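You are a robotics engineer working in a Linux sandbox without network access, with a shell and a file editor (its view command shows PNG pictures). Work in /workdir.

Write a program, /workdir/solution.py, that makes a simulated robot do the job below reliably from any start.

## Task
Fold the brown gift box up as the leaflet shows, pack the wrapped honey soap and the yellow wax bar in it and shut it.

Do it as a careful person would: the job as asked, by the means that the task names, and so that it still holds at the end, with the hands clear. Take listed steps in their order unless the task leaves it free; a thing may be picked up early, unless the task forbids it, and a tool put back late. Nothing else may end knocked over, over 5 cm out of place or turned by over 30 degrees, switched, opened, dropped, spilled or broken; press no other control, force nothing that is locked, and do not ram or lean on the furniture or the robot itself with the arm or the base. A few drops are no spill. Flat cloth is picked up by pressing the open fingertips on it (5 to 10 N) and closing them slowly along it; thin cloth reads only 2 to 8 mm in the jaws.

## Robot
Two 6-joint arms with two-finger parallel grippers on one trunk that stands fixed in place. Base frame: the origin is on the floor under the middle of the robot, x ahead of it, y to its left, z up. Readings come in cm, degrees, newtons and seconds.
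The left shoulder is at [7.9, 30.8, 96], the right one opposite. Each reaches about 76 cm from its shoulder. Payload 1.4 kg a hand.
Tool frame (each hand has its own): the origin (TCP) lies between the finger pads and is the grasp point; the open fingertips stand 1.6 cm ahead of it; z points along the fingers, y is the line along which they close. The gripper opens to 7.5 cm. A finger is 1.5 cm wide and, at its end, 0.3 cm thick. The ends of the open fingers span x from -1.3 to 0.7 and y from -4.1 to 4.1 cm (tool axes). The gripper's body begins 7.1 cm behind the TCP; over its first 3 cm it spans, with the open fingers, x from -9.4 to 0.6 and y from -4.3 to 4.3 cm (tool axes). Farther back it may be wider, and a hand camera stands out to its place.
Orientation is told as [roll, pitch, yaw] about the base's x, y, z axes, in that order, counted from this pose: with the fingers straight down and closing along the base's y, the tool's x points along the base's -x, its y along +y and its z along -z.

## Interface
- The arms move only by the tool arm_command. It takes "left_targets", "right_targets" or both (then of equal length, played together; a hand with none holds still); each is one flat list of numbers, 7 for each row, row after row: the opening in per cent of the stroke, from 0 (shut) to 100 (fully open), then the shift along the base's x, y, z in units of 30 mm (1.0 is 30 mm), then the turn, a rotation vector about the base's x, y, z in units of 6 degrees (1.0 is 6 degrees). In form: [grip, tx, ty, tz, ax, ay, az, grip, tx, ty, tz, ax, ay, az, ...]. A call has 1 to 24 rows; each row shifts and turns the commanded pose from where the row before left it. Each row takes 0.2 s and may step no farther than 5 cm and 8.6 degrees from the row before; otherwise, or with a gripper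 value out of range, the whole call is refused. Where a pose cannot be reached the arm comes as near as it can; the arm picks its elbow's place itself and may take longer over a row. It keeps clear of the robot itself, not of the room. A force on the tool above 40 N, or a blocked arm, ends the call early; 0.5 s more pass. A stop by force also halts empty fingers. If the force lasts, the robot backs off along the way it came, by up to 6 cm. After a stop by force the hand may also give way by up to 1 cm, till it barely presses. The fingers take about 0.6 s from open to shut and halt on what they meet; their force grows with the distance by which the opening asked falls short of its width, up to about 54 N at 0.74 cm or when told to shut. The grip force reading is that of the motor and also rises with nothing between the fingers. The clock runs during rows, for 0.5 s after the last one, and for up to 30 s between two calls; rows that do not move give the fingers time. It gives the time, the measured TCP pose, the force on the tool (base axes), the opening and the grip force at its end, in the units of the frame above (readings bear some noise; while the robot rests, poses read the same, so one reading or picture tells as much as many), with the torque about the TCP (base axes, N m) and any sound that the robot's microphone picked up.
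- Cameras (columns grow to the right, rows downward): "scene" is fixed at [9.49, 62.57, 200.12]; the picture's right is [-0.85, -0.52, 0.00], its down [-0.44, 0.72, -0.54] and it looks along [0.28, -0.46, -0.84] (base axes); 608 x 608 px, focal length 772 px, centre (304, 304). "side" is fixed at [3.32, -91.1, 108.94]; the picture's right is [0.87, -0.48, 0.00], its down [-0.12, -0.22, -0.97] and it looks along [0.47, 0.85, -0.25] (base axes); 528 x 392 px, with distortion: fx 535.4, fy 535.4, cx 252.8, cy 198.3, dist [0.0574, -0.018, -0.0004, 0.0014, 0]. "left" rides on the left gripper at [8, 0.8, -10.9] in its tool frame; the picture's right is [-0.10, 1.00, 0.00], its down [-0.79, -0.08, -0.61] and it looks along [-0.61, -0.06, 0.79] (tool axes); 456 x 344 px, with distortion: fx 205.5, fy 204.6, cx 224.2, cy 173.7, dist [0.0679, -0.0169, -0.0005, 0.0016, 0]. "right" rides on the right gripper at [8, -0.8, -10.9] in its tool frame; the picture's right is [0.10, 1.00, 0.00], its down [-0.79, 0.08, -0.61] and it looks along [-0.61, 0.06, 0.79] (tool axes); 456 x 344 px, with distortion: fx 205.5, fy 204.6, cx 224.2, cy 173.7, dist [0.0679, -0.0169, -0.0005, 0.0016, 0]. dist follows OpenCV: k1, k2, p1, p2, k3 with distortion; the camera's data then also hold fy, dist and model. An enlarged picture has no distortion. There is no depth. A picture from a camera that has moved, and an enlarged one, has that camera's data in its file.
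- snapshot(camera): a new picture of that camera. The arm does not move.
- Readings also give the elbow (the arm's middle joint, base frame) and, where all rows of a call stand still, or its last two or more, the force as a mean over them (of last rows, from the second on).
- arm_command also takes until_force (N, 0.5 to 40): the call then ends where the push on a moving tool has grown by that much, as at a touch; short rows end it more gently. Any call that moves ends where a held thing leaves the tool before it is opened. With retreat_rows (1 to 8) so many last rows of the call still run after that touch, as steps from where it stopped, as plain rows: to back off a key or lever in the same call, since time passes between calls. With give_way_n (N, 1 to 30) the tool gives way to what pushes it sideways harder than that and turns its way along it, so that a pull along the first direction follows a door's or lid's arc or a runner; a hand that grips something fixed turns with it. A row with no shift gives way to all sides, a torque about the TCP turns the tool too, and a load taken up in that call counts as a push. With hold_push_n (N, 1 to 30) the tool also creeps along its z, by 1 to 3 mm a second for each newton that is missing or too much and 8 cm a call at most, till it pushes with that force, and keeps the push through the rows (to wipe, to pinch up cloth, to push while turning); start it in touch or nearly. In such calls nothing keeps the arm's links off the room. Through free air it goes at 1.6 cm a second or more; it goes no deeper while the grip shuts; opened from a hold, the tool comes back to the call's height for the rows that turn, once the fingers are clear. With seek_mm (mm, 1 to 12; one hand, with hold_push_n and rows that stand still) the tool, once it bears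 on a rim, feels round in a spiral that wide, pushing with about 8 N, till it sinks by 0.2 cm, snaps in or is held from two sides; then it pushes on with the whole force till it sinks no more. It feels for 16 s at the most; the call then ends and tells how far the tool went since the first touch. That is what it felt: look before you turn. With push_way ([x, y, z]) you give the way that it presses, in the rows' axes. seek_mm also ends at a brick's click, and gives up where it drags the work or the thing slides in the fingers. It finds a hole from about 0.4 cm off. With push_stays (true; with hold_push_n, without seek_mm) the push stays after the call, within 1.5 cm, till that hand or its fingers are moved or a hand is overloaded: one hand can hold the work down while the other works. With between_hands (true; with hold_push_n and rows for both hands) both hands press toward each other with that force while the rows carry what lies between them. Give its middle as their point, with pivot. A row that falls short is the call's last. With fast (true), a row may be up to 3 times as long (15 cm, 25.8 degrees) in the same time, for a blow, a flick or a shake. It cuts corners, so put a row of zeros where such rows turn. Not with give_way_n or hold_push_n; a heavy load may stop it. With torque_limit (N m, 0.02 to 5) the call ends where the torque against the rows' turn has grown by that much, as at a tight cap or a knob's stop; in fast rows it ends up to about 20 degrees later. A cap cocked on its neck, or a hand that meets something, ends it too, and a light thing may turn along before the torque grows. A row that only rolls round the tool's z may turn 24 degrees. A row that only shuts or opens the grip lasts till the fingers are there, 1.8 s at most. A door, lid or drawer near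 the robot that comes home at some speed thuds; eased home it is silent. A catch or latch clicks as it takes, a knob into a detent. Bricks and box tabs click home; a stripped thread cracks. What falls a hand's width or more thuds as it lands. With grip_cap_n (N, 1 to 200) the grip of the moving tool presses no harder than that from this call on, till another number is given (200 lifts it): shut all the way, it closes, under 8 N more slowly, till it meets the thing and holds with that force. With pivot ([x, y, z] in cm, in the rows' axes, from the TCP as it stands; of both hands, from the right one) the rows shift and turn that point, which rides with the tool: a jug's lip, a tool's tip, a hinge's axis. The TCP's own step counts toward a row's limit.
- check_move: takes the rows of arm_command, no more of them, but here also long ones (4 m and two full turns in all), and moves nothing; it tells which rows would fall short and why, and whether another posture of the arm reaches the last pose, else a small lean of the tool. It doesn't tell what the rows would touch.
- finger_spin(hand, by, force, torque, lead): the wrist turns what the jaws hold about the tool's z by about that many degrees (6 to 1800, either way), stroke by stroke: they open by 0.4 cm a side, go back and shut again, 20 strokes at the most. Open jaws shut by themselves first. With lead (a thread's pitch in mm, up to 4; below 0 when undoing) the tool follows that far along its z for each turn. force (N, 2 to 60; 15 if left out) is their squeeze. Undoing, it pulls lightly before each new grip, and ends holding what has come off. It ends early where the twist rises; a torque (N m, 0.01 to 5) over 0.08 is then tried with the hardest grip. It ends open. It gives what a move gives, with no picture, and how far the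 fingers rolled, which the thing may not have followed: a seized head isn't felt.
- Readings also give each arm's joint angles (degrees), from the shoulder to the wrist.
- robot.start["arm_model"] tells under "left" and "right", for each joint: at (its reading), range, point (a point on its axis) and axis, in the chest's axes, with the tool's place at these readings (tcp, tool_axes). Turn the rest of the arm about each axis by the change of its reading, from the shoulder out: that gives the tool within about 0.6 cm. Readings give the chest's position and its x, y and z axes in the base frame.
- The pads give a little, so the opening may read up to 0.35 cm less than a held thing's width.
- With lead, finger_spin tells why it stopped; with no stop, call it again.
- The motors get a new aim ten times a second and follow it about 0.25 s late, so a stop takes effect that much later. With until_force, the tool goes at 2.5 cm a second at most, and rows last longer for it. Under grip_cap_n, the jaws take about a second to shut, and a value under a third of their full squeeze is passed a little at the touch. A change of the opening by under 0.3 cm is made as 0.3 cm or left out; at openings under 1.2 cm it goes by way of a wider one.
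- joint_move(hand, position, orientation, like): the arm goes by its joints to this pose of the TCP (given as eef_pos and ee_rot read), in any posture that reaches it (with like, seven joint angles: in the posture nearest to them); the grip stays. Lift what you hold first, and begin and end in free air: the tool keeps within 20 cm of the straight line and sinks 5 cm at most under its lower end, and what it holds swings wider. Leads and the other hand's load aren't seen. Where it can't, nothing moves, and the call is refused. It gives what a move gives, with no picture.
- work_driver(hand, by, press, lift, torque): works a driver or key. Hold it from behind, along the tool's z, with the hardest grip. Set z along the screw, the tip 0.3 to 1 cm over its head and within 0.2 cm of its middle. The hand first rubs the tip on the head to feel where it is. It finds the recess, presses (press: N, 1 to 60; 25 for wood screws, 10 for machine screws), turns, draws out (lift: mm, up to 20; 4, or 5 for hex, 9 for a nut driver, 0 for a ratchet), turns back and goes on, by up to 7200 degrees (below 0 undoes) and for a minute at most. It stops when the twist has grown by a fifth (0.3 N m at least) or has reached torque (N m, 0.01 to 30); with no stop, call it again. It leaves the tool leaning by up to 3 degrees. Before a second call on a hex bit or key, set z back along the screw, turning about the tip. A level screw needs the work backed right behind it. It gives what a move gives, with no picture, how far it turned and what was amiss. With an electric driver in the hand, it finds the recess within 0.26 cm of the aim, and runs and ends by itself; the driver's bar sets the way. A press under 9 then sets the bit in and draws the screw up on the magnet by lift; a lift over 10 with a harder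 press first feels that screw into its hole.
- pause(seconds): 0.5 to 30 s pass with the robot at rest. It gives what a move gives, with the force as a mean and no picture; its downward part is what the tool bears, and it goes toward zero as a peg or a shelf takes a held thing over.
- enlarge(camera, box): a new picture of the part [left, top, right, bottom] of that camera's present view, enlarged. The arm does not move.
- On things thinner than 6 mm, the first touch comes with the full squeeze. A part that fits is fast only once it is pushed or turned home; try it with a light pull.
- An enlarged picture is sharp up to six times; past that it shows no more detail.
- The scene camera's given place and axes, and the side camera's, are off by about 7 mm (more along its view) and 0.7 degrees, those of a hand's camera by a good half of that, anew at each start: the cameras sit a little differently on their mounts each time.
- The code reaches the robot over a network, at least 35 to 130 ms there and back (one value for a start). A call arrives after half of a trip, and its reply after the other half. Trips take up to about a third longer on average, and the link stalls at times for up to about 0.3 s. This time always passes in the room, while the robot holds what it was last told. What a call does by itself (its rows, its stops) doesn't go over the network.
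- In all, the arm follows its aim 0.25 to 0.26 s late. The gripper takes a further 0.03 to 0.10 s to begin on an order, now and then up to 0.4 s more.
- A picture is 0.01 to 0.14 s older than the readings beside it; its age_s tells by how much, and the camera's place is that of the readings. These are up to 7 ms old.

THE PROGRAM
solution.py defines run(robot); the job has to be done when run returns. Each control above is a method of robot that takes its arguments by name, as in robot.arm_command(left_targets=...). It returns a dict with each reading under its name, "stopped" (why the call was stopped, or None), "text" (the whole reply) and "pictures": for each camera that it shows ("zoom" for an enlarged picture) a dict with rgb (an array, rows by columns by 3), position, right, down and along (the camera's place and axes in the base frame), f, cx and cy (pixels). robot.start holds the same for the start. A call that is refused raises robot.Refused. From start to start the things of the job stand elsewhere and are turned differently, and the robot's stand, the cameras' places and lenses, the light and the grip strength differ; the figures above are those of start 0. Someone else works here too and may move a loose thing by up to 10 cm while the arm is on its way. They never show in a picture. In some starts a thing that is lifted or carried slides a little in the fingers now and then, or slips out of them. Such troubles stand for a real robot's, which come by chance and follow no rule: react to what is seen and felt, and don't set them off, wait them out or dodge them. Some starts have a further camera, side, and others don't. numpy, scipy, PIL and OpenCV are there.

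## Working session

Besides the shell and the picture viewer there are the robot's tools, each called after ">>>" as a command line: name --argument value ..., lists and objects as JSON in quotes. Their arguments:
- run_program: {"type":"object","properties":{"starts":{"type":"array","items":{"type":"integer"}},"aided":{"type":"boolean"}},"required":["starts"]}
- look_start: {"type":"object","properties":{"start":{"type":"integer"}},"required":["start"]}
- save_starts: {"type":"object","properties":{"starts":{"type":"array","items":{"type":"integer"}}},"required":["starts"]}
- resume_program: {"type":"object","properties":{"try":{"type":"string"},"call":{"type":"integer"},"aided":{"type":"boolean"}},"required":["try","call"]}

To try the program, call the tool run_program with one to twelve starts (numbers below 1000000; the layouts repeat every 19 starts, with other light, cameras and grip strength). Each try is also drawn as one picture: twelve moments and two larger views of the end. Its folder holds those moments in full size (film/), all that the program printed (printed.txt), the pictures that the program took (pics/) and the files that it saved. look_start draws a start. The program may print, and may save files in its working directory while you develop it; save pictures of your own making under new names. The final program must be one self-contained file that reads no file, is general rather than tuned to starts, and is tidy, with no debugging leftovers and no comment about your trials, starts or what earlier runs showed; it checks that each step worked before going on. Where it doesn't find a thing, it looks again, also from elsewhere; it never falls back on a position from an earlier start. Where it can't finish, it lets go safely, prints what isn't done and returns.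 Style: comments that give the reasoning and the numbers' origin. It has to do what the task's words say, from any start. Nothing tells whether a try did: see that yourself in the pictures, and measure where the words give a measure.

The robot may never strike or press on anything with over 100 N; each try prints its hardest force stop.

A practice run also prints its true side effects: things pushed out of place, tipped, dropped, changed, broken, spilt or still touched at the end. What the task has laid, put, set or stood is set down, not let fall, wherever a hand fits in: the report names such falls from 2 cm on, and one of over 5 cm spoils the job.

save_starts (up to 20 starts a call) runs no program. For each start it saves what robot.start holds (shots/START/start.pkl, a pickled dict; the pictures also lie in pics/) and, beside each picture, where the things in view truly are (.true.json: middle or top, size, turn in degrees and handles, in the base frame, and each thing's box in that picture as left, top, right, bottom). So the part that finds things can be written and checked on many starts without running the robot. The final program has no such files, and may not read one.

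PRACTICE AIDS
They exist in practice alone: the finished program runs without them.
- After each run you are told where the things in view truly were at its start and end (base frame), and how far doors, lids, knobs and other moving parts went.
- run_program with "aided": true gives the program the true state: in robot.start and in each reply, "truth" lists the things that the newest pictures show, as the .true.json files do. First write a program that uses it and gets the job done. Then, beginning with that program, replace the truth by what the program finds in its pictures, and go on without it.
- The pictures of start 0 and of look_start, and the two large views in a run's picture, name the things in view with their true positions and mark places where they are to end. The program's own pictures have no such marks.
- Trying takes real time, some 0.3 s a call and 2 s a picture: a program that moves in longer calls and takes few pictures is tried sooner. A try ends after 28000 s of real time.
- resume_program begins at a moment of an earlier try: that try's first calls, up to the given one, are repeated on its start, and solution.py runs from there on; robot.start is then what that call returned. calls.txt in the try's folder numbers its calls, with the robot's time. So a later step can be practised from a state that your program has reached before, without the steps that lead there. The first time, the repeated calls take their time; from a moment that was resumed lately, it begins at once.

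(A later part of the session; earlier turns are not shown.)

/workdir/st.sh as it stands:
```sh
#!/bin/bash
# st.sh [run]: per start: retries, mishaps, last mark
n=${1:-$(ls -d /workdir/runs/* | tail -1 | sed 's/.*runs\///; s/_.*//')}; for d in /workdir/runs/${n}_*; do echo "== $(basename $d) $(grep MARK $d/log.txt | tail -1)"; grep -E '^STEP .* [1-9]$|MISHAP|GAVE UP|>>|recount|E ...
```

>>> run_program --starts '[328,329,330,331,332,333,334,335,336,337]' --aided true

```text
start 328: the program ran to its end; ended at 1149 s after 674 calls; force stops 0; side effects: none; picture: runs/100_start328/film.png
truly, at the start (base frame, cm): brown gift box middle [55.5, 0.4, 74.1], turned 64.0 degrees; wrapped honey soap middle [54.9, 22.2, 75.0], turned 21.0 degrees; brown gift box inside top [55.1, 0.5, 74.3], turned 64.0 degrees; yellow wax bar middle [42.7, -31.6, 74.8], turned 129.0 degrees; brown gift box right lid wing middle [44.8, 17.2, 74.1], turned to 0.0 degrees (shut 90.0, open 0.0); brown gift box tuck flap middle [33.0, 11.3, 74.1], turned to -0.0 degrees (shut 90.0, open 0.0)
truly, at the end (base frame, cm): brown gift box middle [37.4, 0.2, 74.1], turned -89.0 degrees; wrapped honey soap middle [38.6, 3.0, 75.3], turned 1.0 degrees; brown gift box inside top [37.8, 0.2, 74.3], turned -89.0 degrees; yellow wax bar middle [38.3, -3.1, 75.1], turned 179.0 degrees; brown gift box left wall top middle [37.3, 9.2, 80.5], turned to 80.5 degrees (shut 90.0, open 0.0); brown gift box right wall top middle [37.6, -8.8, 80.5], turned to 82.1 degrees (shut 90.0, open 0.0); brown gift box left outer wall middle [37.3, 9.5, 77.3], turned to 89.6 degrees (shut 90.0, open 0.0); brown gift box left front ear middle [34.2, 9.2, 77.2], turned to 89.5 degrees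 (shut 90.0, open 0.0); brown gift box right outer wall middle [37.6, -9.2, 77.3], turned to 89.6 degrees (shut 90.0, open 0.0); brown gift box left inner wall middle [37.3, 8.8, 77.5], turned to 98.7 degrees (shut 90.0, open 0.0); brown gift box right front ear middle [34.5, -8.9, 77.2], turned to 89.5 degrees (shut 90.0, open 0.0); brown gift box left back ear middle [40.2, 9.2, 77.1], turned to 89.5 degrees (shut 90.0, open 0.0); brown gift box right inner wall middle [37.6, -8.4, 77.4], turned to 97.2 degrees (shut 90.0, open 0.0); brown gift box left lid wing middle [37.4, 7.9, 77.9], turned to 101.6 degrees (shut 90.0, open 0.0); brown gift box right back ear middle [40.5, -8.8, 77.1], turned to 89.5 degrees (shut 90.0, open 0.0); brown gift box right lid wing middle [37.7, -7.6, 77.9], turned to 99.8 degrees (shut 90.0, open 0.0)
truly, parts that move: brown gift box right lid wing turns from 90 (shut) to 0 (open) degrees: 0 at the start, 0 to 166.6 on the way, 99.8 at the end; brown gift box tuck flap turns from 90 (shut) to 0 (open) degrees: -0 at the start, -0 to 115.2 on the way, 88.2 at the end; brown gift box right back ear turns from 90 (shut) to 0 (open) degrees: 0 at the start, -19.5 to 140 on the way, 89.5 at the end; brown gift box lid turns from 90 (shut) to 0 (open) degrees: -0 at the start, -4.6 to 91.4 on the way, 91.4 at the end; brown gift box right inner wall turns from 90 (shut) to 0 (open) degrees: 0 at the start, 0 to 111.8 on the way, 97.2 at the end; brown gift box back wall turns from 90 (shut) to 0 (open) degrees: -0 at the start, -0 to 143.4 on the way, 91.2 at the end; brown gift box right wall top turns from 90 (shut) to 0 (open) degrees: 0 at the start, -0.1 to 98.1 on the way, 82.1 at the end; brown gift box right outer wall turns from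 90 (shut) to 0 (open) degrees: -0 at the start, -0 to 90.4 on the way, 89.6 at the end
The box is folded, packed and shut.

start 329: the program ran to its end; ended at 1154 s after 687 calls; force stops 0; side effects: none; picture: runs/100_start329/film.png
truly, at the start (base frame, cm): brown gift box middle [39.5, 9.1, 74.1], turned -88.0 degrees; wrapped honey soap middle [51.4, 29.1, 75.0], turned -164.0 degrees; brown gift box inside top [39.9, 9.1, 74.3], turned -88.0 degrees; yellow wax bar middle [60.0, -10.8, 74.8], turned -43.0 degrees; brown gift box left front ear middle [30.7, 20.2, 74.1], turned to -0.0 degrees (shut 90.0, open 0.0); brown gift box left outer wall middle [39.1, 21.6, 74.1], turned to -0.0 degrees (shut 90.0, open 0.0); brown gift box left wall top middle [39.0, 25.1, 74.1], turned to 0.0 degrees (shut 90.0, open 0.0); brown gift box left inner wall middle [38.9, 28.5, 74.1], turned to 0.0 degrees (shut 90.0, open 0.0); brown gift box front wall middle [30.9, 8.8, 74.1], turned to 0.0 degrees (shut 90.0, open 0.0); brown gift box left back ear middle [47.5, 20.7, 74.1], turned to 0.0 degrees (shut 90.0, open 0.0); brown gift box back wall middle [48.0, 9.4, 74.1], turned to -0.0 degrees (shut 90.0, open 0.0); brown gift box left lid wing middle [56.1, 20.1, 74.1], turned to 0.0 degrees (shut 90.0, open 0.0); brown gift box right front ear middle [31.4, -2.5, 74.1], turned to -0.0 degrees (shut 90.0, open 0.0); brown gift box right outer wall middle [39.8, -3.4, 74.1], turned to -0.0 degrees (shut 90.0, open 0.0); brown gift box lid middle [56.4, 9.6, 74.1], turned to -0.0 degrees (shut 90.0, open 0.0); brown gift box right back ear middle [48.2, -2.0, 74.1], turned to 0.0 degrees (shut 90.0, open 0.0)
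truly, at the end (base frame, cm): brown gift box middle [37.8, 0.1, 74.1], turned -89.0 degrees; wrapped honey soap middle [38.6, 2.9, 75.3], turned -178.0 degrees; brown gift box inside top [38.2, 0.1, 74.3], turned -89.0 degrees; yellow wax bar middle [38.8, -3.4, 75.1], turned -1.0 degrees; brown gift box left wall top middle [37.7, 9.1, 80.5], turned to 81.4 degrees (shut 90.0, open 0.0); brown gift box right wall top middle [37.9, -8.9, 80.5], turned to 81.6 degrees (shut 90.0, open 0.0); brown gift box left outer wall middle [37.7, 9.5, 77.3], turned to 89.6 degrees (shut 90.0, open 0.0); brown gift box right outer wall middle [37.9, -9.2, 77.3], turned to 89.6 degrees (shut 90.0, open 0.0); brown gift box left front ear middle [34.7, 9.1, 77.2], turned to 89.5 degrees (shut 90.0, open 0.0); brown gift box right front ear middle [34.9, -8.9, 77.2], turned to 89.5 degrees (shut 90.0, open 0.0); brown gift box left inner wall middle [37.7, 8.7, 77.5], turned to 97.8 degrees (shut 90.0, open 0.0); brown gift box right inner wall middle [37.9, -8.5, 77.5], turned to 97.6 degrees (shut 90.0, open 0.0); brown gift box left back ear middle [40.7, 9.1, 77.1], turned to 89.5 degrees (shut 90.0, open 0.0); brown gift box right back ear middle [40.9, -8.9, 77.1], turned to 89.5 degrees (shut 90.0, open 0.0); brown gift box left lid wing middle [37.9, 7.8, 77.9], turned to 101.9 degrees (shut 90.0, open 0.0); brown gift box right lid wing middle [38.0, -7.7, 77.9], turned to 99.2 degrees (shut 90.0, open 0.0)
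truly, parts that move: brown gift box left front ear turns from 90 (shut) to 0 (open) degrees: -0 at the start, -9.7 to 148.2 on the way, 89.5 at the end; brown gift box left outer wall turns from 90 (shut) to 0 (open) degrees: -0 at the start, -0.1 to 90.4 on the way, 89.6 at the end; brown gift box left wall top turns from 90 (shut) to 0 (open) degrees: 0 at the start, -0.1 to 99.3 on the way, 81.4 at the end; brown gift box left inner wall turns from 90 (shut) to 0 (open) degrees: 0 at the start, -0.1 to 111.7 on the way, 97.8 at the end; brown gift box front wall turns from 90 (shut) to 0 (open) degrees: 0 at the start, 0 to 139.6 on the way, 89.2 at the end; brown gift box left back ear turns from 90 (shut) to 0 (open) degrees: 0 at the start, -24.7 to 143.7 on the way, 89.5 at the end; brown gift box back wall turns from 90 (shut) to 0 (open) degrees: -0 at the start, -0.1 to 145.3 on the way, 91.2 at the end; brown gift box left lid wing turns from 90 (shut) to 0 (open) degrees: 0 at the start, 0 to 169.9 on the way, 101.9 at the end
The box is folded, packed and shut.

start 330: the program ran to its end; ended at 1111 s after 674 calls; force stops 0; side effects: none; picture: runs/100_start330/film.png
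truly, at the start (base frame, cm): brown gift box middle [45.3, 1.1, 74.1], turned -137.0 degrees; wrapped honey soap middle [45.3, 24.6, 75.0], turned 4.0 degrees; brown gift box inside top [45.6, 0.8, 74.3], turned -137.0 degrees; yellow wax bar middle [41.9, -31.4, 74.8], turned 127.0 degrees; brown gift box right inner wall middle [31.2, -12.2, 74.1], turned to 0.0 degrees (shut 90.0, open 0.0); brown gift box right wall top middle [33.7, -9.9, 74.1], turned to 0.0 degrees (shut 90.0, open 0.0); brown gift box right outer wall middle [36.2, -7.5, 74.1], turned to -0.0 degrees (shut 90.0, open 0.0); brown gift box right back ear middle [42.8, -12.8, 74.1], turned to 0.0 degrees (shut 90.0, open 0.0); brown gift box right front ear middle [31.3, -0.6, 74.1], turned to -0.0 degrees (shut 90.0, open 0.0); brown gift box front wall middle [39.5, 7.3, 74.1], turned to 0.0 degrees (shut 90.0, open 0.0); brown gift box right lid wing middle [49.3, -18.4, 74.1], turned to 0.0 degrees (shut 90.0, open 0.0); brown gift box back wall middle [51.2, -5.1, 74.1], turned to -0.0 degrees (shut 90.0, open 0.0); brown gift box lid middle [56.9, -11.2, 74.1], turned to -0.0 degrees (shut 90.0, open 0.0); brown gift box left front ear middle [47.8, 15.0, 74.1], turned to -0.0 degrees (shut 90.0, open 0.0); brown gift box left outer wall middle [54.4, 9.7, 74.1], turned to -0.0 degrees (shut 90.0, open 0.0); brown gift box tuck flap middle [62.4, -17.0, 74.1], turned to -0.0 degrees (shut 90.0, open 0.0)
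truly, at the end (base frame, cm): brown gift box middle [36.3, 0.0, 74.1], turned -93.0 degrees; wrapped honey soap middle [36.9, 2.6, 75.3], turned -3.0 degrees; brown gift box inside top [36.7, 0.0, 74.3], turned -93.0 degrees; yellow wax bar middle [37.0, -3.5, 75.1], turned 179.0 degrees; brown gift box right wall top middle [35.9, -9.0, 80.5], turned to 82.6 degrees (shut 90.0, open 0.0); brown gift box left wall top middle [36.7, 9.0, 80.5], turned to 81.8 degrees (shut 90.0, open 0.0); brown gift box right outer wall middle [35.8, -9.3, 77.3], turned to 89.6 degrees (shut 90.0, open 0.0); brown gift box left outer wall middle [36.7, 9.3, 77.3], turned to 89.6 degrees (shut 90.0, open 0.0); brown gift box left front ear middle [33.6, 9.1, 77.2], turned to 89.5 degrees (shut 90.0, open 0.0); brown gift box right front ear middle [32.8, -8.9, 77.2], turned to 89.5 degrees (shut 90.0, open 0.0); brown gift box right inner wall middle [35.9, -8.6, 77.4], turned to 96.7 degrees (shut 90.0, open 0.0); brown gift box right back ear middle [38.8, -9.1, 77.1], turned to 89.5 degrees (shut 90.0, open 0.0); brown gift box left inner wall middle [36.7, 8.6, 77.5], turned to 97.5 degrees (shut 90.0, open 0.0); brown gift box right lid wing middle [36.0, -7.7, 77.9], turned to 101.4 degrees (shut 90.0, open 0.0); brown gift box left back ear middle [39.6, 8.9, 77.1], turned to 89.5 degrees (shut 90.0, open 0.0); brown gift box left lid wing middle [36.7, 7.7, 77.9], turned to 101.1 degrees (shut 90.0, open 0.0)
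truly, parts that move: brown gift box right inner wall turns from 90 (shut) to 0 (open) degrees: 0 at the start, 0 to 110.7 on the way, 96.7 at the end; brown gift box right wall top turns from 90 (shut) to 0 (open) degrees: 0 at the start, -0.1 to 99 on the way, 82.6 at the end; brown gift box right outer wall turns from 90 (shut) to 0 (open) degrees: -0 at the start, -0.6 to 90.4 on the way, 89.6 at the end; brown gift box right back ear turns from 90 (shut) to 0 (open) degrees: 0 at the start, -22.5 to 140.6 on the way, 89.5 at the end; brown gift box right front ear turns from 90 (shut) to 0 (open) degrees: -0 at the start, -7.7 to 149 on the way, 89.5 at the end; brown gift box front wall turns from 90 (shut) to 0 (open) degrees: 0 at the start, 0 to 138.6 on the way, 89.3 at the end; brown gift box right lid wing turns from 90 (shut) to 0 (open) degrees: 0 at the start, 0 to 169.9 on the way, 101.4 at the end; brown gift box back wall turns from 90 (shut) to 0 (open) degrees: -0 at the start, -0 to 144.5 on the way, 91.1 at the end
The box is folded, packed and shut.

start 331: the program ran to its end; ended at 1090 s after 642 calls; force stops 0; side effects: none; picture: runs/100_start331/film.png
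truly, at the start (base frame, cm): brown gift box middle [35.2, 5.3, 74.1], turned 145.0 degrees; wrapped honey soap middle [23.9, 24.6, 75.0], turned 136.0 degrees; brown gift box inside top [35.0, 5.0, 74.3], turned 145.0 degrees; yellow wax bar middle [34.9, -36.4, 74.8], turned 172.0 degrees; brown gift box right front ear middle [30.6, 18.7, 74.1], turned to -0.0 degrees (shut 90.0, open 0.0); brown gift box right outer wall middle [24.9, 12.4, 74.1], turned to -0.0 degrees (shut 90.0, open 0.0); brown gift box right wall top middle [22.0, 14.4, 74.1], turned to -0.0 degrees (shut 90.0, open 0.0); brown gift box front wall middle [40.0, 12.3, 74.1], turned to 0.0 degrees (shut 90.0, open 0.0); brown gift box right inner wall middle [19.2, 16.3, 74.1], turned to 0.0 degrees (shut 90.0, open 0.0); brown gift box right back ear middle [21.1, 4.8, 74.1], turned to 0.0 degrees (shut 90.0, open 0.0); brown gift box lid middle [25.6, -8.6, 74.1], turned to -0.0 degrees (shut 90.0, open 0.0); brown gift box tuck flap middle [21.1, -15.3, 74.1], turned to -0.0 degrees (shut 90.0, open 0.0); brown gift box back wall middle [30.4, -1.7, 74.1], turned to -0.0 degrees (shut 90.0, open 0.0); brown gift box left lid wing middle [34.3, -14.6, 74.1], turned to 0.0 degrees (shut 90.0, open 0.0); brown gift box right lid wing middle [16.9, -2.7, 74.1], turned to 0.0 degrees (shut 90.0, open 0.0); brown gift box left back ear middle [39.8, -8.1, 74.1], turned to 0.0 degrees (shut 90.0, open 0.0)
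truly, at the end (base frame, cm): brown gift box middle [37.6, -0.6, 74.1], turned -93.0 degrees; wrapped honey soap middle [38.4, 1.9, 75.3], turned 176.0 degrees; brown gift box inside top [38.0, -0.6, 74.3], turned -93.0 degrees; yellow wax bar middle [38.2, -4.2, 75.1], turned 177.0 degrees; brown gift box left wall top middle [38.1, 8.4, 80.5], turned to 83.8 degrees (shut 90.0, open 0.0); brown gift box right wall top middle [37.1, -9.6, 80.5], turned to 82.0 degrees (shut 90.0, open 0.0); brown gift box left outer wall middle [38.1, 8.7, 77.3], turned to 89.6 degrees (shut 90.0, open 0.0); brown gift box left front ear middle [35.0, 8.6, 77.2], turned to 89.5 degrees (shut 90.0, open 0.0); brown gift box right outer wall middle [37.1, -9.9, 77.3], turned to 89.6 degrees (shut 90.0, open 0.0); brown gift box right front ear middle [34.1, -9.4, 77.2], turned to 89.5 degrees (shut 90.0, open 0.0); brown gift box left inner wall middle [38.1, 8.0, 77.4], turned to 95.5 degrees (shut 90.0, open 0.0); brown gift box right inner wall middle [37.1, -9.2, 77.4], turned to 97.3 degrees (shut 90.0, open 0.0); brown gift box right back ear middle [40.1, -9.8, 77.1], turned to 89.5 degrees (shut 90.0, open 0.0); brown gift box left back ear middle [41.0, 8.2, 77.1], turned to 89.5 degrees (shut 90.0, open 0.0); brown gift box left lid wing middle [38.1, 7.2, 77.9], turned to 99.1 degrees (shut 90.0, open 0.0); brown gift box right lid wing middle [37.3, -8.4, 77.9], turned to 100.9 degrees (shut 90.0, open 0.0)
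truly, parts that move: brown gift box right front ear turns from 90 (shut) to 0 (open) degrees: -0 at the start, -8.9 to 148.1 on the way, 89.5 at the end; brown gift box right outer wall turns from 90 (shut) to 0 (open) degrees: -0 at the start, -0 to 90.4 on the way, 89.6 at the end; brown gift box right wall top turns from 90 (shut) to 0 (open) degrees: -0 at the start, -0.2 to 98.1 on the way, 82 at the end; brown gift box front wall turns from 90 (shut) to 0 (open) degrees: 0 at the start, 0 to 139.2 on the way, 89.2 at the end; brown gift box right inner wall turns from 90 (shut) to 0 (open) degrees: 0 at the start, -0.1 to 111.4 on the way, 97.3 at the end; brown gift box right back ear turns from 90 (shut) to 0 (open) degrees: 0 at the start, -21.1 to 140.2 on the way, 89.5 at the end; brown gift box lid turns from 90 (shut) to 0 (open) degrees: -0 at the start, -5.2 to 91.3 on the way, 91.3 at the end; brown gift box tuck flap turns from 90 (shut) to 0 (open) degrees: -0 at the start, -0 to 115.3 on the way, 88.2 at the end
The box is folded, packed and shut.

start 332: the program ran to its end; ended at 1111 s after 661 calls; force stops 0; side effects: none; picture: runs/100_start332/film.png
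truly, at the start (base frame, cm): brown gift box middle [36.1, 0.3, 74.1], turned -53.0 degrees; wrapped honey soap middle [36.4, 22.3, 75.0], turned 19.0 degrees; brown gift box inside top [36.4, 0.6, 74.3], turned -53.0 degrees; yellow wax bar middle [28.7, -21.8, 74.8], turned -19.0 degrees; brown gift box left lid wing middle [43.3, 18.9, 74.1], turned to 0.0 degrees (shut 90.0, open 0.0); brown gift box left inner wall middle [24.4, 15.8, 74.1], turned to 0.0 degrees (shut 90.0, open 0.0); brown gift box left back ear middle [36.0, 14.5, 74.1], turned to 0.0 degrees (shut 90.0, open 0.0); brown gift box right front ear middle [36.2, -13.8, 74.1], turned to -0.0 degrees (shut 90.0, open 0.0)
truly, at the end (base frame, cm): brown gift box middle [37.4, 0.0, 74.1], turned -90.0 degrees; wrapped honey soap middle [38.2, 2.7, 75.3], turned 1.0 degrees; brown gift box inside top [37.8, 0.0, 74.3], turned -90.0 degrees; yellow wax bar middle [38.3, -3.4, 75.1], turned 0.0 degrees; brown gift box left wall top middle [37.3, 9.0, 80.5], turned to 86.9 degrees (shut 90.0, open 0.0); brown gift box right wall top middle [37.4, -9.0, 80.5], turned to 82.3 degrees (shut 90.0, open 0.0); brown gift box left outer wall middle [37.3, 9.3, 77.3], turned to 89.6 degrees (shut 90.0, open 0.0); brown gift box left front ear middle [34.3, 9.0, 77.2], turned to 89.5 degrees (shut 90.0, open 0.0); brown gift box left inner wall middle [37.3, 8.6, 77.4], turned to 92.4 degrees (shut 90.0, open 0.0); brown gift box left back ear middle [40.3, 9.0, 77.1], turned to 89.5 degrees (shut 90.0, open 0.0); brown gift box right outer wall middle [37.4, -9.4, 77.3], turned to 89.6 degrees (shut 90.0, open 0.0); brown gift box right front ear middle [34.4, -9.0, 77.2], turned to 89.5 degrees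 (shut 90.0, open 0.0); brown gift box left lid wing middle [37.5, 7.8, 77.9], turned to 100.5 degrees (shut 90.0, open 0.0); brown gift box right inner wall middle [37.4, -8.7, 77.4], turned to 97.0 degrees (shut 90.0, open 0.0); brown gift box right back ear middle [40.4, -9.0, 77.1], turned to 89.5 degrees (shut 90.0, open 0.0); brown gift box right lid wing middle [37.5, -7.7, 78.0], turned to 102.4 degrees (shut 90.0, open 0.0)
truly, parts that move: brown gift box left lid wing turns from 90 (shut) to 0 (open) degrees: 0 at the start, 0 to 167.5 on the way, 100.5 at the end; brown gift box left inner wall turns from 90 (shut) to 0 (open) degrees: 0 at the start, -0.1 to 99.7 on the way, 92.4 at the end; brown gift box left back ear turns from 90 (shut) to 0 (open) degrees: 0 at the start, -24.5 to 144.5 on the way, 89.5 at the end; brown gift box right front ear turns from 90 (shut) to 0 (open) degrees: -0 at the start, -12 to 148.2 on the way, 89.5 at the end; brown gift box left wall top turns from 90 (shut) to 0 (open) degrees: 0 at the start, -0.1 to 99.3 on the way, 86.9 at the end; brown gift box left outer wall turns from 90 (shut) to 0 (open) degrees: -0 at the start, -0 to 90.4 on the way, 89.6 at the end; brown gift box lid turns from 90 (shut) to 0 (open) degrees: -0 at the start, -4.9 to 91.4 on the way, 91.4 at the end; brown gift box tuck flap turns from 90 (shut) to 0 (open) degrees: -0 at the start, -0 to 115.2 on the way, 88.2 at the end
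The box is folded, packed and shut.

start 333: the program ran to its end; ended at 1108 s after 658 calls; force stops 0; side effects: none; picture: runs/100_start333/film.png
truly, at the start (base frame, cm): brown gift box middle [39.4, -8.2, 74.1], turned -35.0 degrees; wrapped honey soap middle [35.3, 37.8, 75.0], turned 149.0 degrees; brown gift box inside top [39.6, -7.8, 74.3], turned -35.0 degrees; yellow wax bar middle [39.8, -30.2, 74.8], turned 74.0 degrees; brown gift box front wall middle [34.5, -15.1, 74.1], turned to 0.0 degrees (shut 90.0, open 0.0); brown gift box left front ear middle [25.3, -8.5, 74.1], turned to -0.0 degrees (shut 90.0, open 0.0); brown gift box right front ear middle [43.9, -21.6, 74.1], turned to -0.0 degrees (shut 90.0, open 0.0); brown gift box left outer wall middle [29.2, -1.0, 74.1], turned to -0.0 degrees (shut 90.0, open 0.0); brown gift box left wall top middle [26.3, 1.0, 74.1], turned to 0.0 degrees (shut 90.0, open 0.0); brown gift box right outer wall middle [49.7, -15.3, 74.1], turned to -0.0 degrees (shut 90.0, open 0.0); brown gift box left inner wall middle [23.5, 3.0, 74.1], turned to 0.0 degrees (shut 90.0, open 0.0); brown gift box back wall middle [44.3, -1.1, 74.1], turned to -0.0 degrees (shut 90.0, open 0.0); brown gift box right wall top middle [52.5, -17.3, 74.1], turned to 0.0 degrees (shut 90.0, open 0.0); brown gift box left back ear middle [34.9, 5.3, 74.1], turned to 0.0 degrees (shut 90.0, open 0.0); brown gift box right inner wall middle [55.3, -19.3, 74.1], turned to 0.0 degrees (shut 90.0, open 0.0); brown gift box right back ear middle [53.6, -7.8, 74.1], turned to 0.0 degrees (shut 90.0, open 0.0)
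truly, at the end (base frame, cm): brown gift box middle [37.9, 0.7, 74.1], turned -88.0 degrees; wrapped honey soap middle [38.6, 3.5, 75.3], turned -179.0 degrees; brown gift box inside top [38.3, 0.7, 74.3], turned -88.0 degrees; yellow wax bar middle [38.7, -2.9, 75.1], turned 3.0 degrees; brown gift box left wall top middle [37.6, 9.7, 80.5], turned to 82.7 degrees (shut 90.0, open 0.0); brown gift box left outer wall middle [37.6, 10.0, 77.3], turned to 89.6 degrees (shut 90.0, open 0.0); brown gift box left front ear middle [34.5, 9.6, 77.2], turned to 89.5 degrees (shut 90.0, open 0.0); brown gift box right wall top middle [38.2, -8.3, 80.5], turned to 82.4 degrees (shut 90.0, open 0.0); brown gift box left inner wall middle [37.6, 9.3, 77.4], turned to 96.6 degrees (shut 90.0, open 0.0); brown gift box left back ear middle [40.5, 9.8, 77.1], turned to 89.5 degrees (shut 90.0, open 0.0); brown gift box left lid wing middle [37.7, 8.5, 77.9], turned to 98.4 degrees (shut 90.0, open 0.0); brown gift box right outer wall middle [38.3, -8.7, 77.3], turned to 89.6 degrees (shut 90.0, open 0.0); brown gift box right front ear middle [35.2, -8.4, 77.2], turned to 89.5 degrees (shut 90.0, open 0.0); brown gift box right inner wall middle [38.2, -8.0, 77.4], turned to 96.9 degrees (shut 90.0, open 0.0); brown gift box right back ear middle [41.2, -8.2, 77.1], turned to 89.5 degrees (shut 90.0, open 0.0); brown gift box right lid wing middle [38.3, -7.0, 78.0], turned to 102.3 degrees (shut 90.0, open 0.0)
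truly, parts that move: brown gift box front wall turns from 90 (shut) to 0 (open) degrees: 0 at the start, 0 to 138.9 on the way, 89.3 at the end; brown gift box left front ear turns from 90 (shut) to 0 (open) degrees: -0 at the start, -8.2 to 149.5 on the way, 89.5 at the end; brown gift box right front ear turns from 90 (shut) to 0 (open) degrees: -0 at the start, -8.2 to 146.9 on the way, 89.5 at the end; brown gift box left outer wall turns from 90 (shut) to 0 (open) degrees: -0 at the start, -0 to 90.4 on the way, 89.6 at the end; brown gift box left wall top turns from 90 (shut) to 0 (open) degrees: 0 at the start, -0.1 to 99.3 on the way, 82.7 at the end; brown gift box right outer wall turns from 90 (shut) to 0 (open) degrees: -0 at the start, -0 to 90.4 on the way, 89.6 at the end; brown gift box left inner wall turns from 90 (shut) to 0 (open) degrees: 0 at the start, 0 to 107.4 on the way, 96.6 at the end; brown gift box back wall turns from 90 (shut) to 0 (open) degrees: -0 at the start, -0.1 to 144.1 on the way, 91.1 at the end
The box is folded, packed and shut.

start 334: the program ran to its end; ended at 1162 s after 660 calls; force stops 0; side effects: none; picture: runs/100_start334/film.png
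truly, at the start (base frame, cm): brown gift box middle [48.9, 9.2, 74.1], turned 172.0 degrees; wrapped honey soap middle [34.1, 23.1, 75.0], turned -101.0 degrees; brown gift box inside top [48.8, 8.8, 74.3], turned 172.0 degrees; yellow wax bar middle [34.7, -20.4, 74.8], turned -13.0 degrees; brown gift box right inner wall middle [29.6, 11.8, 74.1], turned to 0.0 degrees (shut 90.0, open 0.0); brown gift box right wall top middle [33.0, 11.4, 74.1], turned to 0.0 degrees (shut 90.0, open 0.0); brown gift box right front ear middle [38.7, 19.1, 74.1], turned to -0.0 degrees (shut 90.0, open 0.0); brown gift box right outer wall middle [36.5, 10.9, 74.1], turned to -0.0 degrees (shut 90.0, open 0.0); brown gift box right lid wing middle [36.2, -6.2, 74.1], turned to 0.0 degrees (shut 90.0, open 0.0); brown gift box right back ear middle [36.5, 2.4, 74.1], turned to 0.0 degrees (shut 90.0, open 0.0); brown gift box front wall middle [50.0, 17.7, 74.1], turned to 0.0 degrees (shut 90.0, open 0.0); brown gift box lid middle [46.6, -7.6, 74.1], turned to -0.0 degrees (shut 90.0, open 0.0); brown gift box tuck flap middle [45.5, -15.5, 74.1], turned to -0.0 degrees (shut 90.0, open 0.0); brown gift box back wall middle [47.7, 0.7, 74.1], turned to -0.0 degrees (shut 90.0, open 0.0); brown gift box left lid wing middle [57.0, -9.0, 74.1], turned to 0.0 degrees (shut 90.0, open 0.0); brown gift box left front ear middle [61.3, 16.0, 74.1], turned to -0.0 degrees (shut 90.0, open 0.0)
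truly, at the end (base frame, cm): brown gift box middle [37.8, -0.4, 74.1], turned -91.0 degrees; wrapped honey soap middle [38.7, 2.3, 75.3], turned 178.0 degrees; brown gift box inside top [38.2, -0.4, 74.3], turned -91.0 degrees; yellow wax bar middle [38.4, -4.0, 75.1], turned -2.0 degrees; brown gift box left wall top middle [37.9, 8.6, 80.5], turned to 82.2 degrees (shut 90.0, open 0.0); brown gift box right wall top middle [37.7, -9.4, 80.5], turned to 83.9 degrees (shut 90.0, open 0.0); brown gift box left outer wall middle [37.9, 9.0, 77.3], turned to 89.6 degrees (shut 90.0, open 0.0); brown gift box left front ear middle [34.9, 8.7, 77.2], turned to 89.5 degrees (shut 90.0, open 0.0); brown gift box left inner wall middle [37.9, 8.2, 77.4], turned to 97.1 degrees (shut 90.0, open 0.0); brown gift box left back ear middle [40.9, 8.6, 77.1], turned to 89.5 degrees (shut 90.0, open 0.0); brown gift box left lid wing middle [38.0, 7.4, 77.9], turned to 99.7 degrees (shut 90.0, open 0.0); brown gift box right outer wall middle [37.7, -9.7, 77.3], turned to 89.6 degrees (shut 90.0, open 0.0); brown gift box right front ear middle [34.6, -9.4, 77.2], turned to 89.5 degrees (shut 90.0, open 0.0); brown gift box right inner wall middle [37.7, -9.0, 77.4], turned to 95.4 degrees (shut 90.0, open 0.0); brown gift box right back ear middle [40.6, -9.4, 77.1], turned to 89.5 degrees (shut 90.0, open 0.0); brown gift box right lid wing middle [37.8, -8.1, 78.0], turned to 102.2 degrees (shut 90.0, open 0.0)
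truly, parts that move: brown gift box right inner wall turns from 90 (shut) to 0 (open) degrees: 0 at the start, 0 to 110.2 on the way, 95.4 at the end; brown gift box right wall top turns from 90 (shut) to 0 (open) degrees: 0 at the start, 0 to 98.3 on the way, 83.9 at the end; brown gift box right front ear turns from 90 (shut) to 0 (open) degrees: -0 at the start, -6.2 to 148.5 on the way, 89.5 at the end; brown gift box right outer wall turns from 90 (shut) to 0 (open) degrees: -0 at the start, -0.4 to 90.4 on the way, 89.6 at the end; brown gift box right lid wing turns from 90 (shut) to 0 (open) degrees: 0 at the start, 0 to 170.8 on the way, 102.2 at the end; brown gift box right back ear turns from 90 (shut) to 0 (open) degrees: 0 at the start, -19 to 141 on the way, 89.5 at the end; brown gift box front wall turns from 90 (shut) to 0 (open) degrees: 0 at the start, 0 to 137.9 on the way, 89.2 at the end; brown gift box lid turns from 90 (shut) to 0 (open) degrees: -0 at the start, -4.9 to 91.3 on the way, 91.3 at the end
The box is folded, packed and shut.

start 335: the program ran to its end; ended at 570 s after 364 calls; force stops 0; side effects: none; picture: runs/100_start335/film.png
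truly, at the start (base frame, cm): brown gift box middle [36.1, 12.3, 74.1], turned 79.0 degrees; wrapped honey soap middle [51.8, 46.3, 75.0], turned 100.0 degrees; brown gift box inside top [35.7, 12.4, 74.3], turned 79.0 degrees; yellow wax bar middle [45.2, -20.5, 74.8], turned 93.0 degrees; brown gift box left wall top middle [33.0, -3.3, 74.1], turned to 0.0 degrees (shut 90.0, open 0.0); brown gift box left inner wall middle [32.3, -6.7, 74.1], turned to 0.0 degrees (shut 90.0, open 0.0); brown gift box left back ear middle [25.6, 2.8, 74.1], turned to 0.0 degrees (shut 90.0, open 0.0); brown gift box left outer wall middle [33.7, 0.1, 74.1], turned to -0.0 degrees (shut 90.0, open 0.0); brown gift box left lid wing middle [17.4, 5.3, 74.1], turned to 0.0 degrees (shut 90.0, open 0.0); brown gift box left front ear middle [42.1, -0.5, 74.1], turned to -0.0 degrees (shut 90.0, open 0.0); brown gift box back wall middle [27.7, 14.0, 74.1], turned to -0.0 degrees (shut 90.0, open 0.0); brown gift box lid middle [19.5, 15.6, 74.1], turned to -0.0 degrees (shut 90.0, open 0.0); brown gift box front wall middle [44.5, 10.7, 74.1], turned to 0.0 degrees (shut 90.0, open 0.0); brown gift box tuck flap middle [11.6, 17.2, 74.1], turned to -0.0 degrees (shut 90.0, open 0.0); brown gift box right back ear middle [30.1, 25.1, 74.1], turned to 0.0 degrees (shut 90.0, open 0.0); brown gift box right lid wing middle [21.5, 26.0, 74.1], turned to 0.0 degrees (shut 90.0, open 0.0)
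truly, at the end (base frame, cm): brown gift box middle [29.8, -23.8, 74.1], turned -31.0 degrees; wrapped honey soap middle [51.8, 46.3, 75.0], turned 100.0 degrees; brown gift box inside top [30.0, -23.4, 74.3], turned -31.0 degrees; yellow wax bar middle [39.8, -39.6, 74.8], turned 171.0 degrees; brown gift box right lid wing middle [41.8, -24.3, 85.7], turned to 0.2 degrees (shut 90.0, open 0.0); brown gift box tuck flap middle [32.4, -19.6, 93.5], turned to 22.1 degrees (shut 90.0, open 0.0); brown gift box right front ear middle [36.3, -35.0, 77.1], turned to -1.1 degrees (shut 90.0, open 0.0); brown gift box lid middle [32.8, -18.8, 85.7], turned to 1.5 degrees (shut 90.0, open 0.0); brown gift box front wall middle [26.6, -29.0, 77.2], turned to 75.8 degrees (shut 90.0, open 0.0); brown gift box right outer wall middle [40.5, -30.3, 74.2], turned to 0.1 degrees (shut 90.0, open 0.0); brown gift box right back ear middle [42.6, -24.5, 77.1], turned to -13.4 degrees (shut 90.0, open 0.0); brown gift box right wall top middle [43.5, -32.1, 74.2], turned to 0.0 degrees (shut 90.0, open 0.0); brown gift box right inner wall middle [46.4, -33.9, 74.2], turned to 0.1 degrees (shut 90.0, open 0.0); brown gift box back wall middle [32.7, -19.1, 77.3], turned to 87.4 degrees (shut 90.0, open 0.0); brown gift box left lid wing middle [23.9, -13.3, 85.7], turned to -1.1 degrees (shut 90.0, open 0.0); brown gift box left front ear middle [16.9, -23.1, 77.1], turned to 0.0 degrees (shut 90.0, open 0.0)
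truly, parts that move: brown gift box left wall top turns from 90 (shut) to 0 (open) degrees: 0 at the start, -0.1 to 0.5 on the way, -0.1 at the end; brown gift box left inner wall turns from 90 (shut) to 0 (open) degrees: 0 at the start, 0 to 0 on the way, -0 at the end; brown gift box left back ear turns from 90 (shut) to 0 (open) degrees: 0 at the start, -27.9 to 0.1 on the way, -13.3 at the end; brown gift box left outer wall turns from 90 (shut) to 0 (open) degrees: -0 at the start, -0 to 0.3 on the way, 0.1 at the end; brown gift box left lid wing turns from 90 (shut) to 0 (open) degrees: 0 at the start, -8.6 to 0.3 on the way, -1.1 at the end; brown gift box left front ear turns from 90 (shut) to 0 (open) degrees: -0 at the start, -7.2 to 0.6 on the way, 0 at the end; brown gift box back wall turns from 90 (shut) to 0 (open) degrees: -0 at the start, -0.1 to 146.7 on the way, 87.4 at the end; brown gift box lid turns from 90 (shut) to 0 (open) degrees: -0 at the start, -2.1 to 12.4 on the way, 1.5 at the end
Trying to fold the front wall: the box is not to be seen as expected.
Trying to turn the box: the fingers missed the card.
Trying to turn the box: the fingers missed the card.
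Trying to turn the box: the left hand cannot reach [ 30. -26.  86.].
Trying to turn the box: the left hand cannot reach [ 30. -26.  86.].
Trying to turn the box: the left hand cannot reach [ 30. -26.  86.].
Trying to turn the box: the left hand cannot reach [ 30. -26.  86.].
Not done: could not turn the box; the steps after that were left undone.

start 336: the program ran to its end; ended at 1185 s after 718 calls; force stops 0; side effects: none; picture: runs/100_start336/film.png
truly, at the start (base frame, cm): brown gift box middle [44.0, 3.5, 74.1], turned -138.0 degrees; wrapped honey soap middle [61.5, 36.3, 75.0], turned -55.0 degrees; brown gift box inside top [44.2, 3.2, 74.3], turned -138.0 degrees; yellow wax bar middle [34.6, -28.5, 74.8], turned 78.0 degrees; brown gift box right inner wall middle [29.6, -9.5, 74.1], turned to 0.0 degrees (shut 90.0, open 0.0); brown gift box right wall top middle [32.1, -7.2, 74.1], turned to 0.0 degrees (shut 90.0, open 0.0); brown gift box right outer wall middle [34.7, -4.9, 74.1], turned to -0.0 degrees (shut 90.0, open 0.0); brown gift box right front ear middle [29.9, 2.1, 74.1], turned to -0.0 degrees (shut 90.0, open 0.0); brown gift box right back ear middle [41.2, -10.3, 74.1], turned to 0.0 degrees (shut 90.0, open 0.0); brown gift box front wall middle [38.2, 9.8, 74.1], turned to 0.0 degrees (shut 90.0, open 0.0); brown gift box right lid wing middle [47.6, -16.1, 74.1], turned to 0.0 degrees (shut 90.0, open 0.0); brown gift box back wall middle [49.7, -2.8, 74.1], turned to -0.0 degrees (shut 90.0, open 0.0); brown gift box lid middle [55.4, -9.0, 74.1], turned to -0.0 degrees (shut 90.0, open 0.0); brown gift box left front ear middle [46.7, 17.4, 74.1], turned to -0.0 degrees (shut 90.0, open 0.0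); brown gift box left outer wall middle [53.2, 12.0, 74.1], turned to -0.0 degrees (shut 90.0, open 0.0); brown gift box left back ear middle [58.0, 5.0, 74.1], turned to 0.0 degrees (shut 90.0, open 0.0)
truly, at the end (base frame, cm): brown gift box middle [37.4, 0.5, 74.1], turned -90.0 degrees; wrapped honey soap middle [38.3, 3.1, 75.3], turned -1.0 degrees; brown gift box inside top [37.8, 0.5, 74.3], turned -90.0 degrees; yellow wax bar middle [38.1, -3.0, 75.1], turned 1.0 degrees; brown gift box left wall top middle [37.4, 9.6, 80.5], turned to 82.9 degrees (shut 90.0, open 0.0); brown gift box right wall top middle [37.4, -8.5, 80.5], turned to 82.8 degrees (shut 90.0, open 0.0); brown gift box left outer wall middle [37.4, 9.9, 77.3], turned to 89.6 degrees (shut 90.0, open 0.0); brown gift box left front ear middle [34.4, 9.6, 77.2], turned to 89.5 degrees (shut 90.0, open 0.0); brown gift box left inner wall middle [37.4, 9.2, 77.4], turned to 96.4 degrees (shut 90.0, open 0.0); brown gift box left back ear middle [40.4, 9.5, 77.1], turned to 89.5 degrees (shut 90.0, open 0.0); brown gift box right outer wall middle [37.4, -8.8, 77.3], turned to 89.6 degrees (shut 90.0, open 0.0); brown gift box left lid wing middle [37.6, 8.2, 78.0], turned to 103.1 degrees (shut 90.0, open 0.0); brown gift box right front ear middle [34.3, -8.5, 77.2], turned to 89.5 degrees (shut 90.0, open 0.0); brown gift box right inner wall middle [37.4, -8.1, 77.4], turned to 96.5 degrees (shut 90.0, open 0.0); brown gift box right back ear middle [40.3, -8.5, 77.1], turned to 89.5 degrees (shut 90.0, open 0.0); brown gift box right lid wing middle [37.5, -7.1, 78.0], turned to 103.1 degrees (shut 90.0, open 0.0)
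truly, parts that move: brown gift box right inner wall turns from 90 (shut) to 0 (open) degrees: 0 at the start, 0 to 111.1 on the way, 96.5 at the end; brown gift box right wall top turns from 90 (shut) to 0 (open) degrees: 0 at the start, -0.1 to 98.6 on the way, 82.8 at the end; brown gift box right outer wall turns from 90 (shut) to 0 (open) degrees: -0 at the start, -0.1 to 90.4 on the way, 89.6 at the end; brown gift box right front ear turns from 90 (shut) to 0 (open) degrees: -0 at the start, -8.5 to 148.3 on the way, 89.5 at the end; brown gift box right back ear turns from 90 (shut) to 0 (open) degrees: 0 at the start, -21.5 to 142 on the way, 89.5 at the end; brown gift box front wall turns from 90 (shut) to 0 (open) degrees: 0 at the start, 0 to 139.1 on the way, 89.3 at the end; brown gift box right lid wing turns from 90 (shut) to 0 (open) degrees: 0 at the start, 0 to 172 on the way, 103.1 at the end; brown gift box back wall turns from 90 (shut) to 0 (open) degrees: -0 at the start, -0.2 to 144.2 on the way, 91.1 at the end
Trying to lock the left side: the inner wall is not between the fingers.
The box is folded, packed and shut.

start 337: the program ran to its end; ended at 1178 s after 672 calls; force stops 0; side effects: none; picture: runs/100_start337/film.png
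truly, at the start (base frame, cm): brown gift box middle [45.1, 11.7, 74.1], turned 143.0 degrees; wrapped honey soap middle [39.2, 34.0, 75.0], turned -14.0 degrees; brown gift box inside top [44.9, 11.4, 74.3], turned 143.0 degrees; yellow wax bar middle [34.3, -22.4, 74.8], turned 87.0 degrees; brown gift box tuck flap middle [30.0, -8.2, 74.1], turned to -0.0 degrees (shut 90.0, open 0.0); brown gift box lid middle [34.9, -1.8, 74.1], turned to -0.0 degrees (shut 90.0, open 0.0); brown gift box right lid wing middle [26.5, 4.6, 74.1], turned to 0.0 degrees (shut 90.0, open 0.0); brown gift box back wall middle [39.9, 4.9, 74.1], turned to -0.0 degrees (shut 90.0, open 0.0); brown gift box right back ear middle [31.0, 11.9, 74.1], turned to 0.0 degrees (shut 90.0, open 0.0); brown gift box left lid wing middle [43.2, -8.2, 74.1], turned to 0.0 degrees (shut 90.0, open 0.0); brown gift box left back ear middle [49.1, -1.9, 74.1], turned to 0.0 degrees (shut 90.0, open 0.0); brown gift box right outer wall middle [35.2, 19.3, 74.1], turned to -0.0 degrees (shut 90.0, open 0.0); brown gift box right wall top middle [32.4, 21.4, 74.1], turned to 0.0 degrees (shut 90.0, open 0.0); brown gift box right inner wall middle [29.7, 23.5, 74.1], turned to 0.0 degrees (shut 90.0, open 0.0); brown gift box left outer wall middle [55.1, 4.1, 74.1], turned to -0.0 degrees (shut 90.0, open 0.0); brown gift box left wall top middle [57.9, 2.0, 74.1], turned to 0.0 degrees (shut 90.0, open 0.0)
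truly, at the end (base frame, cm): brown gift box middle [38.4, 0.1, 74.1], turned -90.0 degrees; wrapped honey soap middle [38.7, 3.0, 75.3], turned 0.0 degrees; brown gift box inside top [38.8, 0.1, 74.3], turned -90.0 degrees; yellow wax bar middle [39.0, -3.1, 75.1], turned 1.0 degrees; brown gift box left wall top middle [38.4, 9.2, 80.5], turned to 85.0 degrees (shut 90.0, open 0.0); brown gift box right wall top middle [38.4, -8.9, 80.5], turned to 81.3 degrees (shut 90.0, open 0.0); brown gift box left outer wall middle [38.4, 9.5, 77.3], turned to 89.6 degrees (shut 90.0, open 0.0); brown gift box left front ear middle [35.4, 9.2, 77.2], turned to 89.5 degrees (shut 90.0, open 0.0); brown gift box left inner wall middle [38.4, 8.8, 77.4], turned to 94.3 degrees (shut 90.0, open 0.0); brown gift box right outer wall middle [38.4, -9.2, 77.3], turned to 89.6 degrees (shut 90.0, open 0.0); brown gift box right front ear middle [35.4, -8.9, 77.2], turned to 89.5 degrees (shut 90.0, open 0.0); brown gift box left back ear middle [41.4, 9.1, 77.1], turned to 89.5 degrees (shut 90.0, open 0.0); brown gift box left lid wing middle [38.5, 8.0, 77.9], turned to 99.2 degrees (shut 90.0, open 0.0); brown gift box right inner wall middle [38.4, -8.5, 77.5], turned to 98.0 degrees (shut 90.0, open 0.0); brown gift box right back ear middle [41.4, -8.9, 77.1], turned to 89.5 degrees (shut 90.0, open 0.0); brown gift box right lid wing middle [38.5, -7.6, 78.0], turned to 102.4 degrees (shut 90.0, open 0.0)
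truly, parts that move: brown gift box tuck flap turns from 90 (shut) to 0 (open) degrees: -0 at the start, -0 to 115.2 on the way, 88.2 at the end; brown gift box lid turns from 90 (shut) to 0 (open) degrees: -0 at the start, -4.8 to 91.4 on the way, 91.4 at the end; brown gift box right lid wing turns from 90 (shut) to 0 (open) degrees: 0 at the start, 0 to 171.1 on the way, 102.4 at the end; brown gift box back wall turns from 90 (shut) to 0 (open) degrees: -0 at the start, -0 to 145.5 on the way, 91.1 at the end; brown gift box right back ear turns from 90 (shut) to 0 (open) degrees: 0 at the start, -25.3 to 142.2 on the way, 89.5 at the end; brown gift box left lid wing turns from 90 (shut) to 0 (open) degrees: 0 at the start, 0 to 165.6 on the way, 99.2 at the end; brown gift box left back ear turns from 90 (shut) to 0 (open) degrees: 0 at the start, -25.3 to 142.2 on the way, 89.5 at the end; brown gift box right outer wall turns from 90 (shut) to 0 (open) degrees: -0 at the start, -0 to 90.4 on the way, 89.6 at the end
The box is folded, packed and shut.
```

```bash
cd /workdir; ./st.sh | grep -v 'recount\|wax bar 1$'
```

```text
== 100_start328 MARK shut call 674 t 1148.90 cpu 72
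  >> 388 stopped in row 1 (right hand): the held thing left the tool; the commanded pose is now the measured one
PEEK end 674 37.4 0.2 -89.0 0.0 Rwi=100 Lto=80 Lin=99 Lwi=102
== 100_start329 MARK shut call 687 t 1153.40 cpu 59
  >> 328 left hand out of reach, approached as far as the arm can: row 17 (row 17: the arm would meet the robot's body; short by 1.1 cm and 0.0 degrees)
PEEK end 687 37.8 0.1 -89.0 0.0 Rwi=99 Lwi=102
== 100_start330 MARK shut call 674 t 1110.50 cpu 57
PEEK end 674 36.3 0.0 -93.0 0.0 Rwi=101 Lwi=101
== 100_start331 MARK shut call 642 t 1089.60 cpu 58
PEEK end 642 37.6 -0.6 -93.0 0.0 Rwi=101 Lwi=99
== 100_start332 MARK shut call 661 t 1111.00 cpu 61
PEEK end 661 37.4 0.0 -90.0 0.0 Rwi=102 Lto=87 Lin=92 Lwi=100
== 100_start333 MARK shut call 658 t 1108.30 cpu 56
PEEK end 658 37.9 0.7 -88.0 0.0 Rwi=102 Lwi=98
== 100_start334 MARK shut call 660 t 1161.70 cpu 57
  >> 430 stopped in row 1 (left hand): the held thing left the tool; the commanded pose is now the measured one
PEEK end 660 37.8 -0.4 -91.0 0.0 Rwi=102 Lwi=100
== 100_start335 MARK front call 255 t 424.60 cpu 40
MISHAP 240 the box is not to be seen as expected
STEP turn the box 1
MISHAP 270 the fingers missed the card
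STEP turn the box 2
MISHAP 289 the fingers missed the card
STEP turn the box 3
MISHAP 304 the left hand cannot reach [ 30. -26.  86.]
STEP turn the box 4
MISHAP 318 the left hand cannot reach [ 30. -26.  86.]
STEP turn the box 5
MISHAP 332 the left hand cannot reach [ 30. -26.  86.]
STEP turn the box 6
MISHAP 346 the left hand cannot reach [ 30. -26.  86.]
GAVE UP turn the box
== 100_start336 MARK shut call 718 t 1185.20 cpu 62
  >> 347 stopped in row 2 (right hand): the held thing left the tool; the commanded pose is now the measured one
MISHAP 432 the inner wall is not between the fingers
STEP lock the left side 1
  >> 490 stopped in row 1 (left hand): the held thing left the tool; the commanded pose is now the measured one
PEEK end 718 37.4 0.5 -90.0 0.0 Rwi=103 Lwi=103
== 100_start337 MARK shut call 672 t 1177.70 cpu 58
  >> 430 stopped in row 1 (left hand): the held thing left the tool; the commanded pose is now the measured one
PEEK end 672 38.4 0.1 -90.0 0.0 Rwi=102 Lto=85 Lin=94 Lwi=99
```

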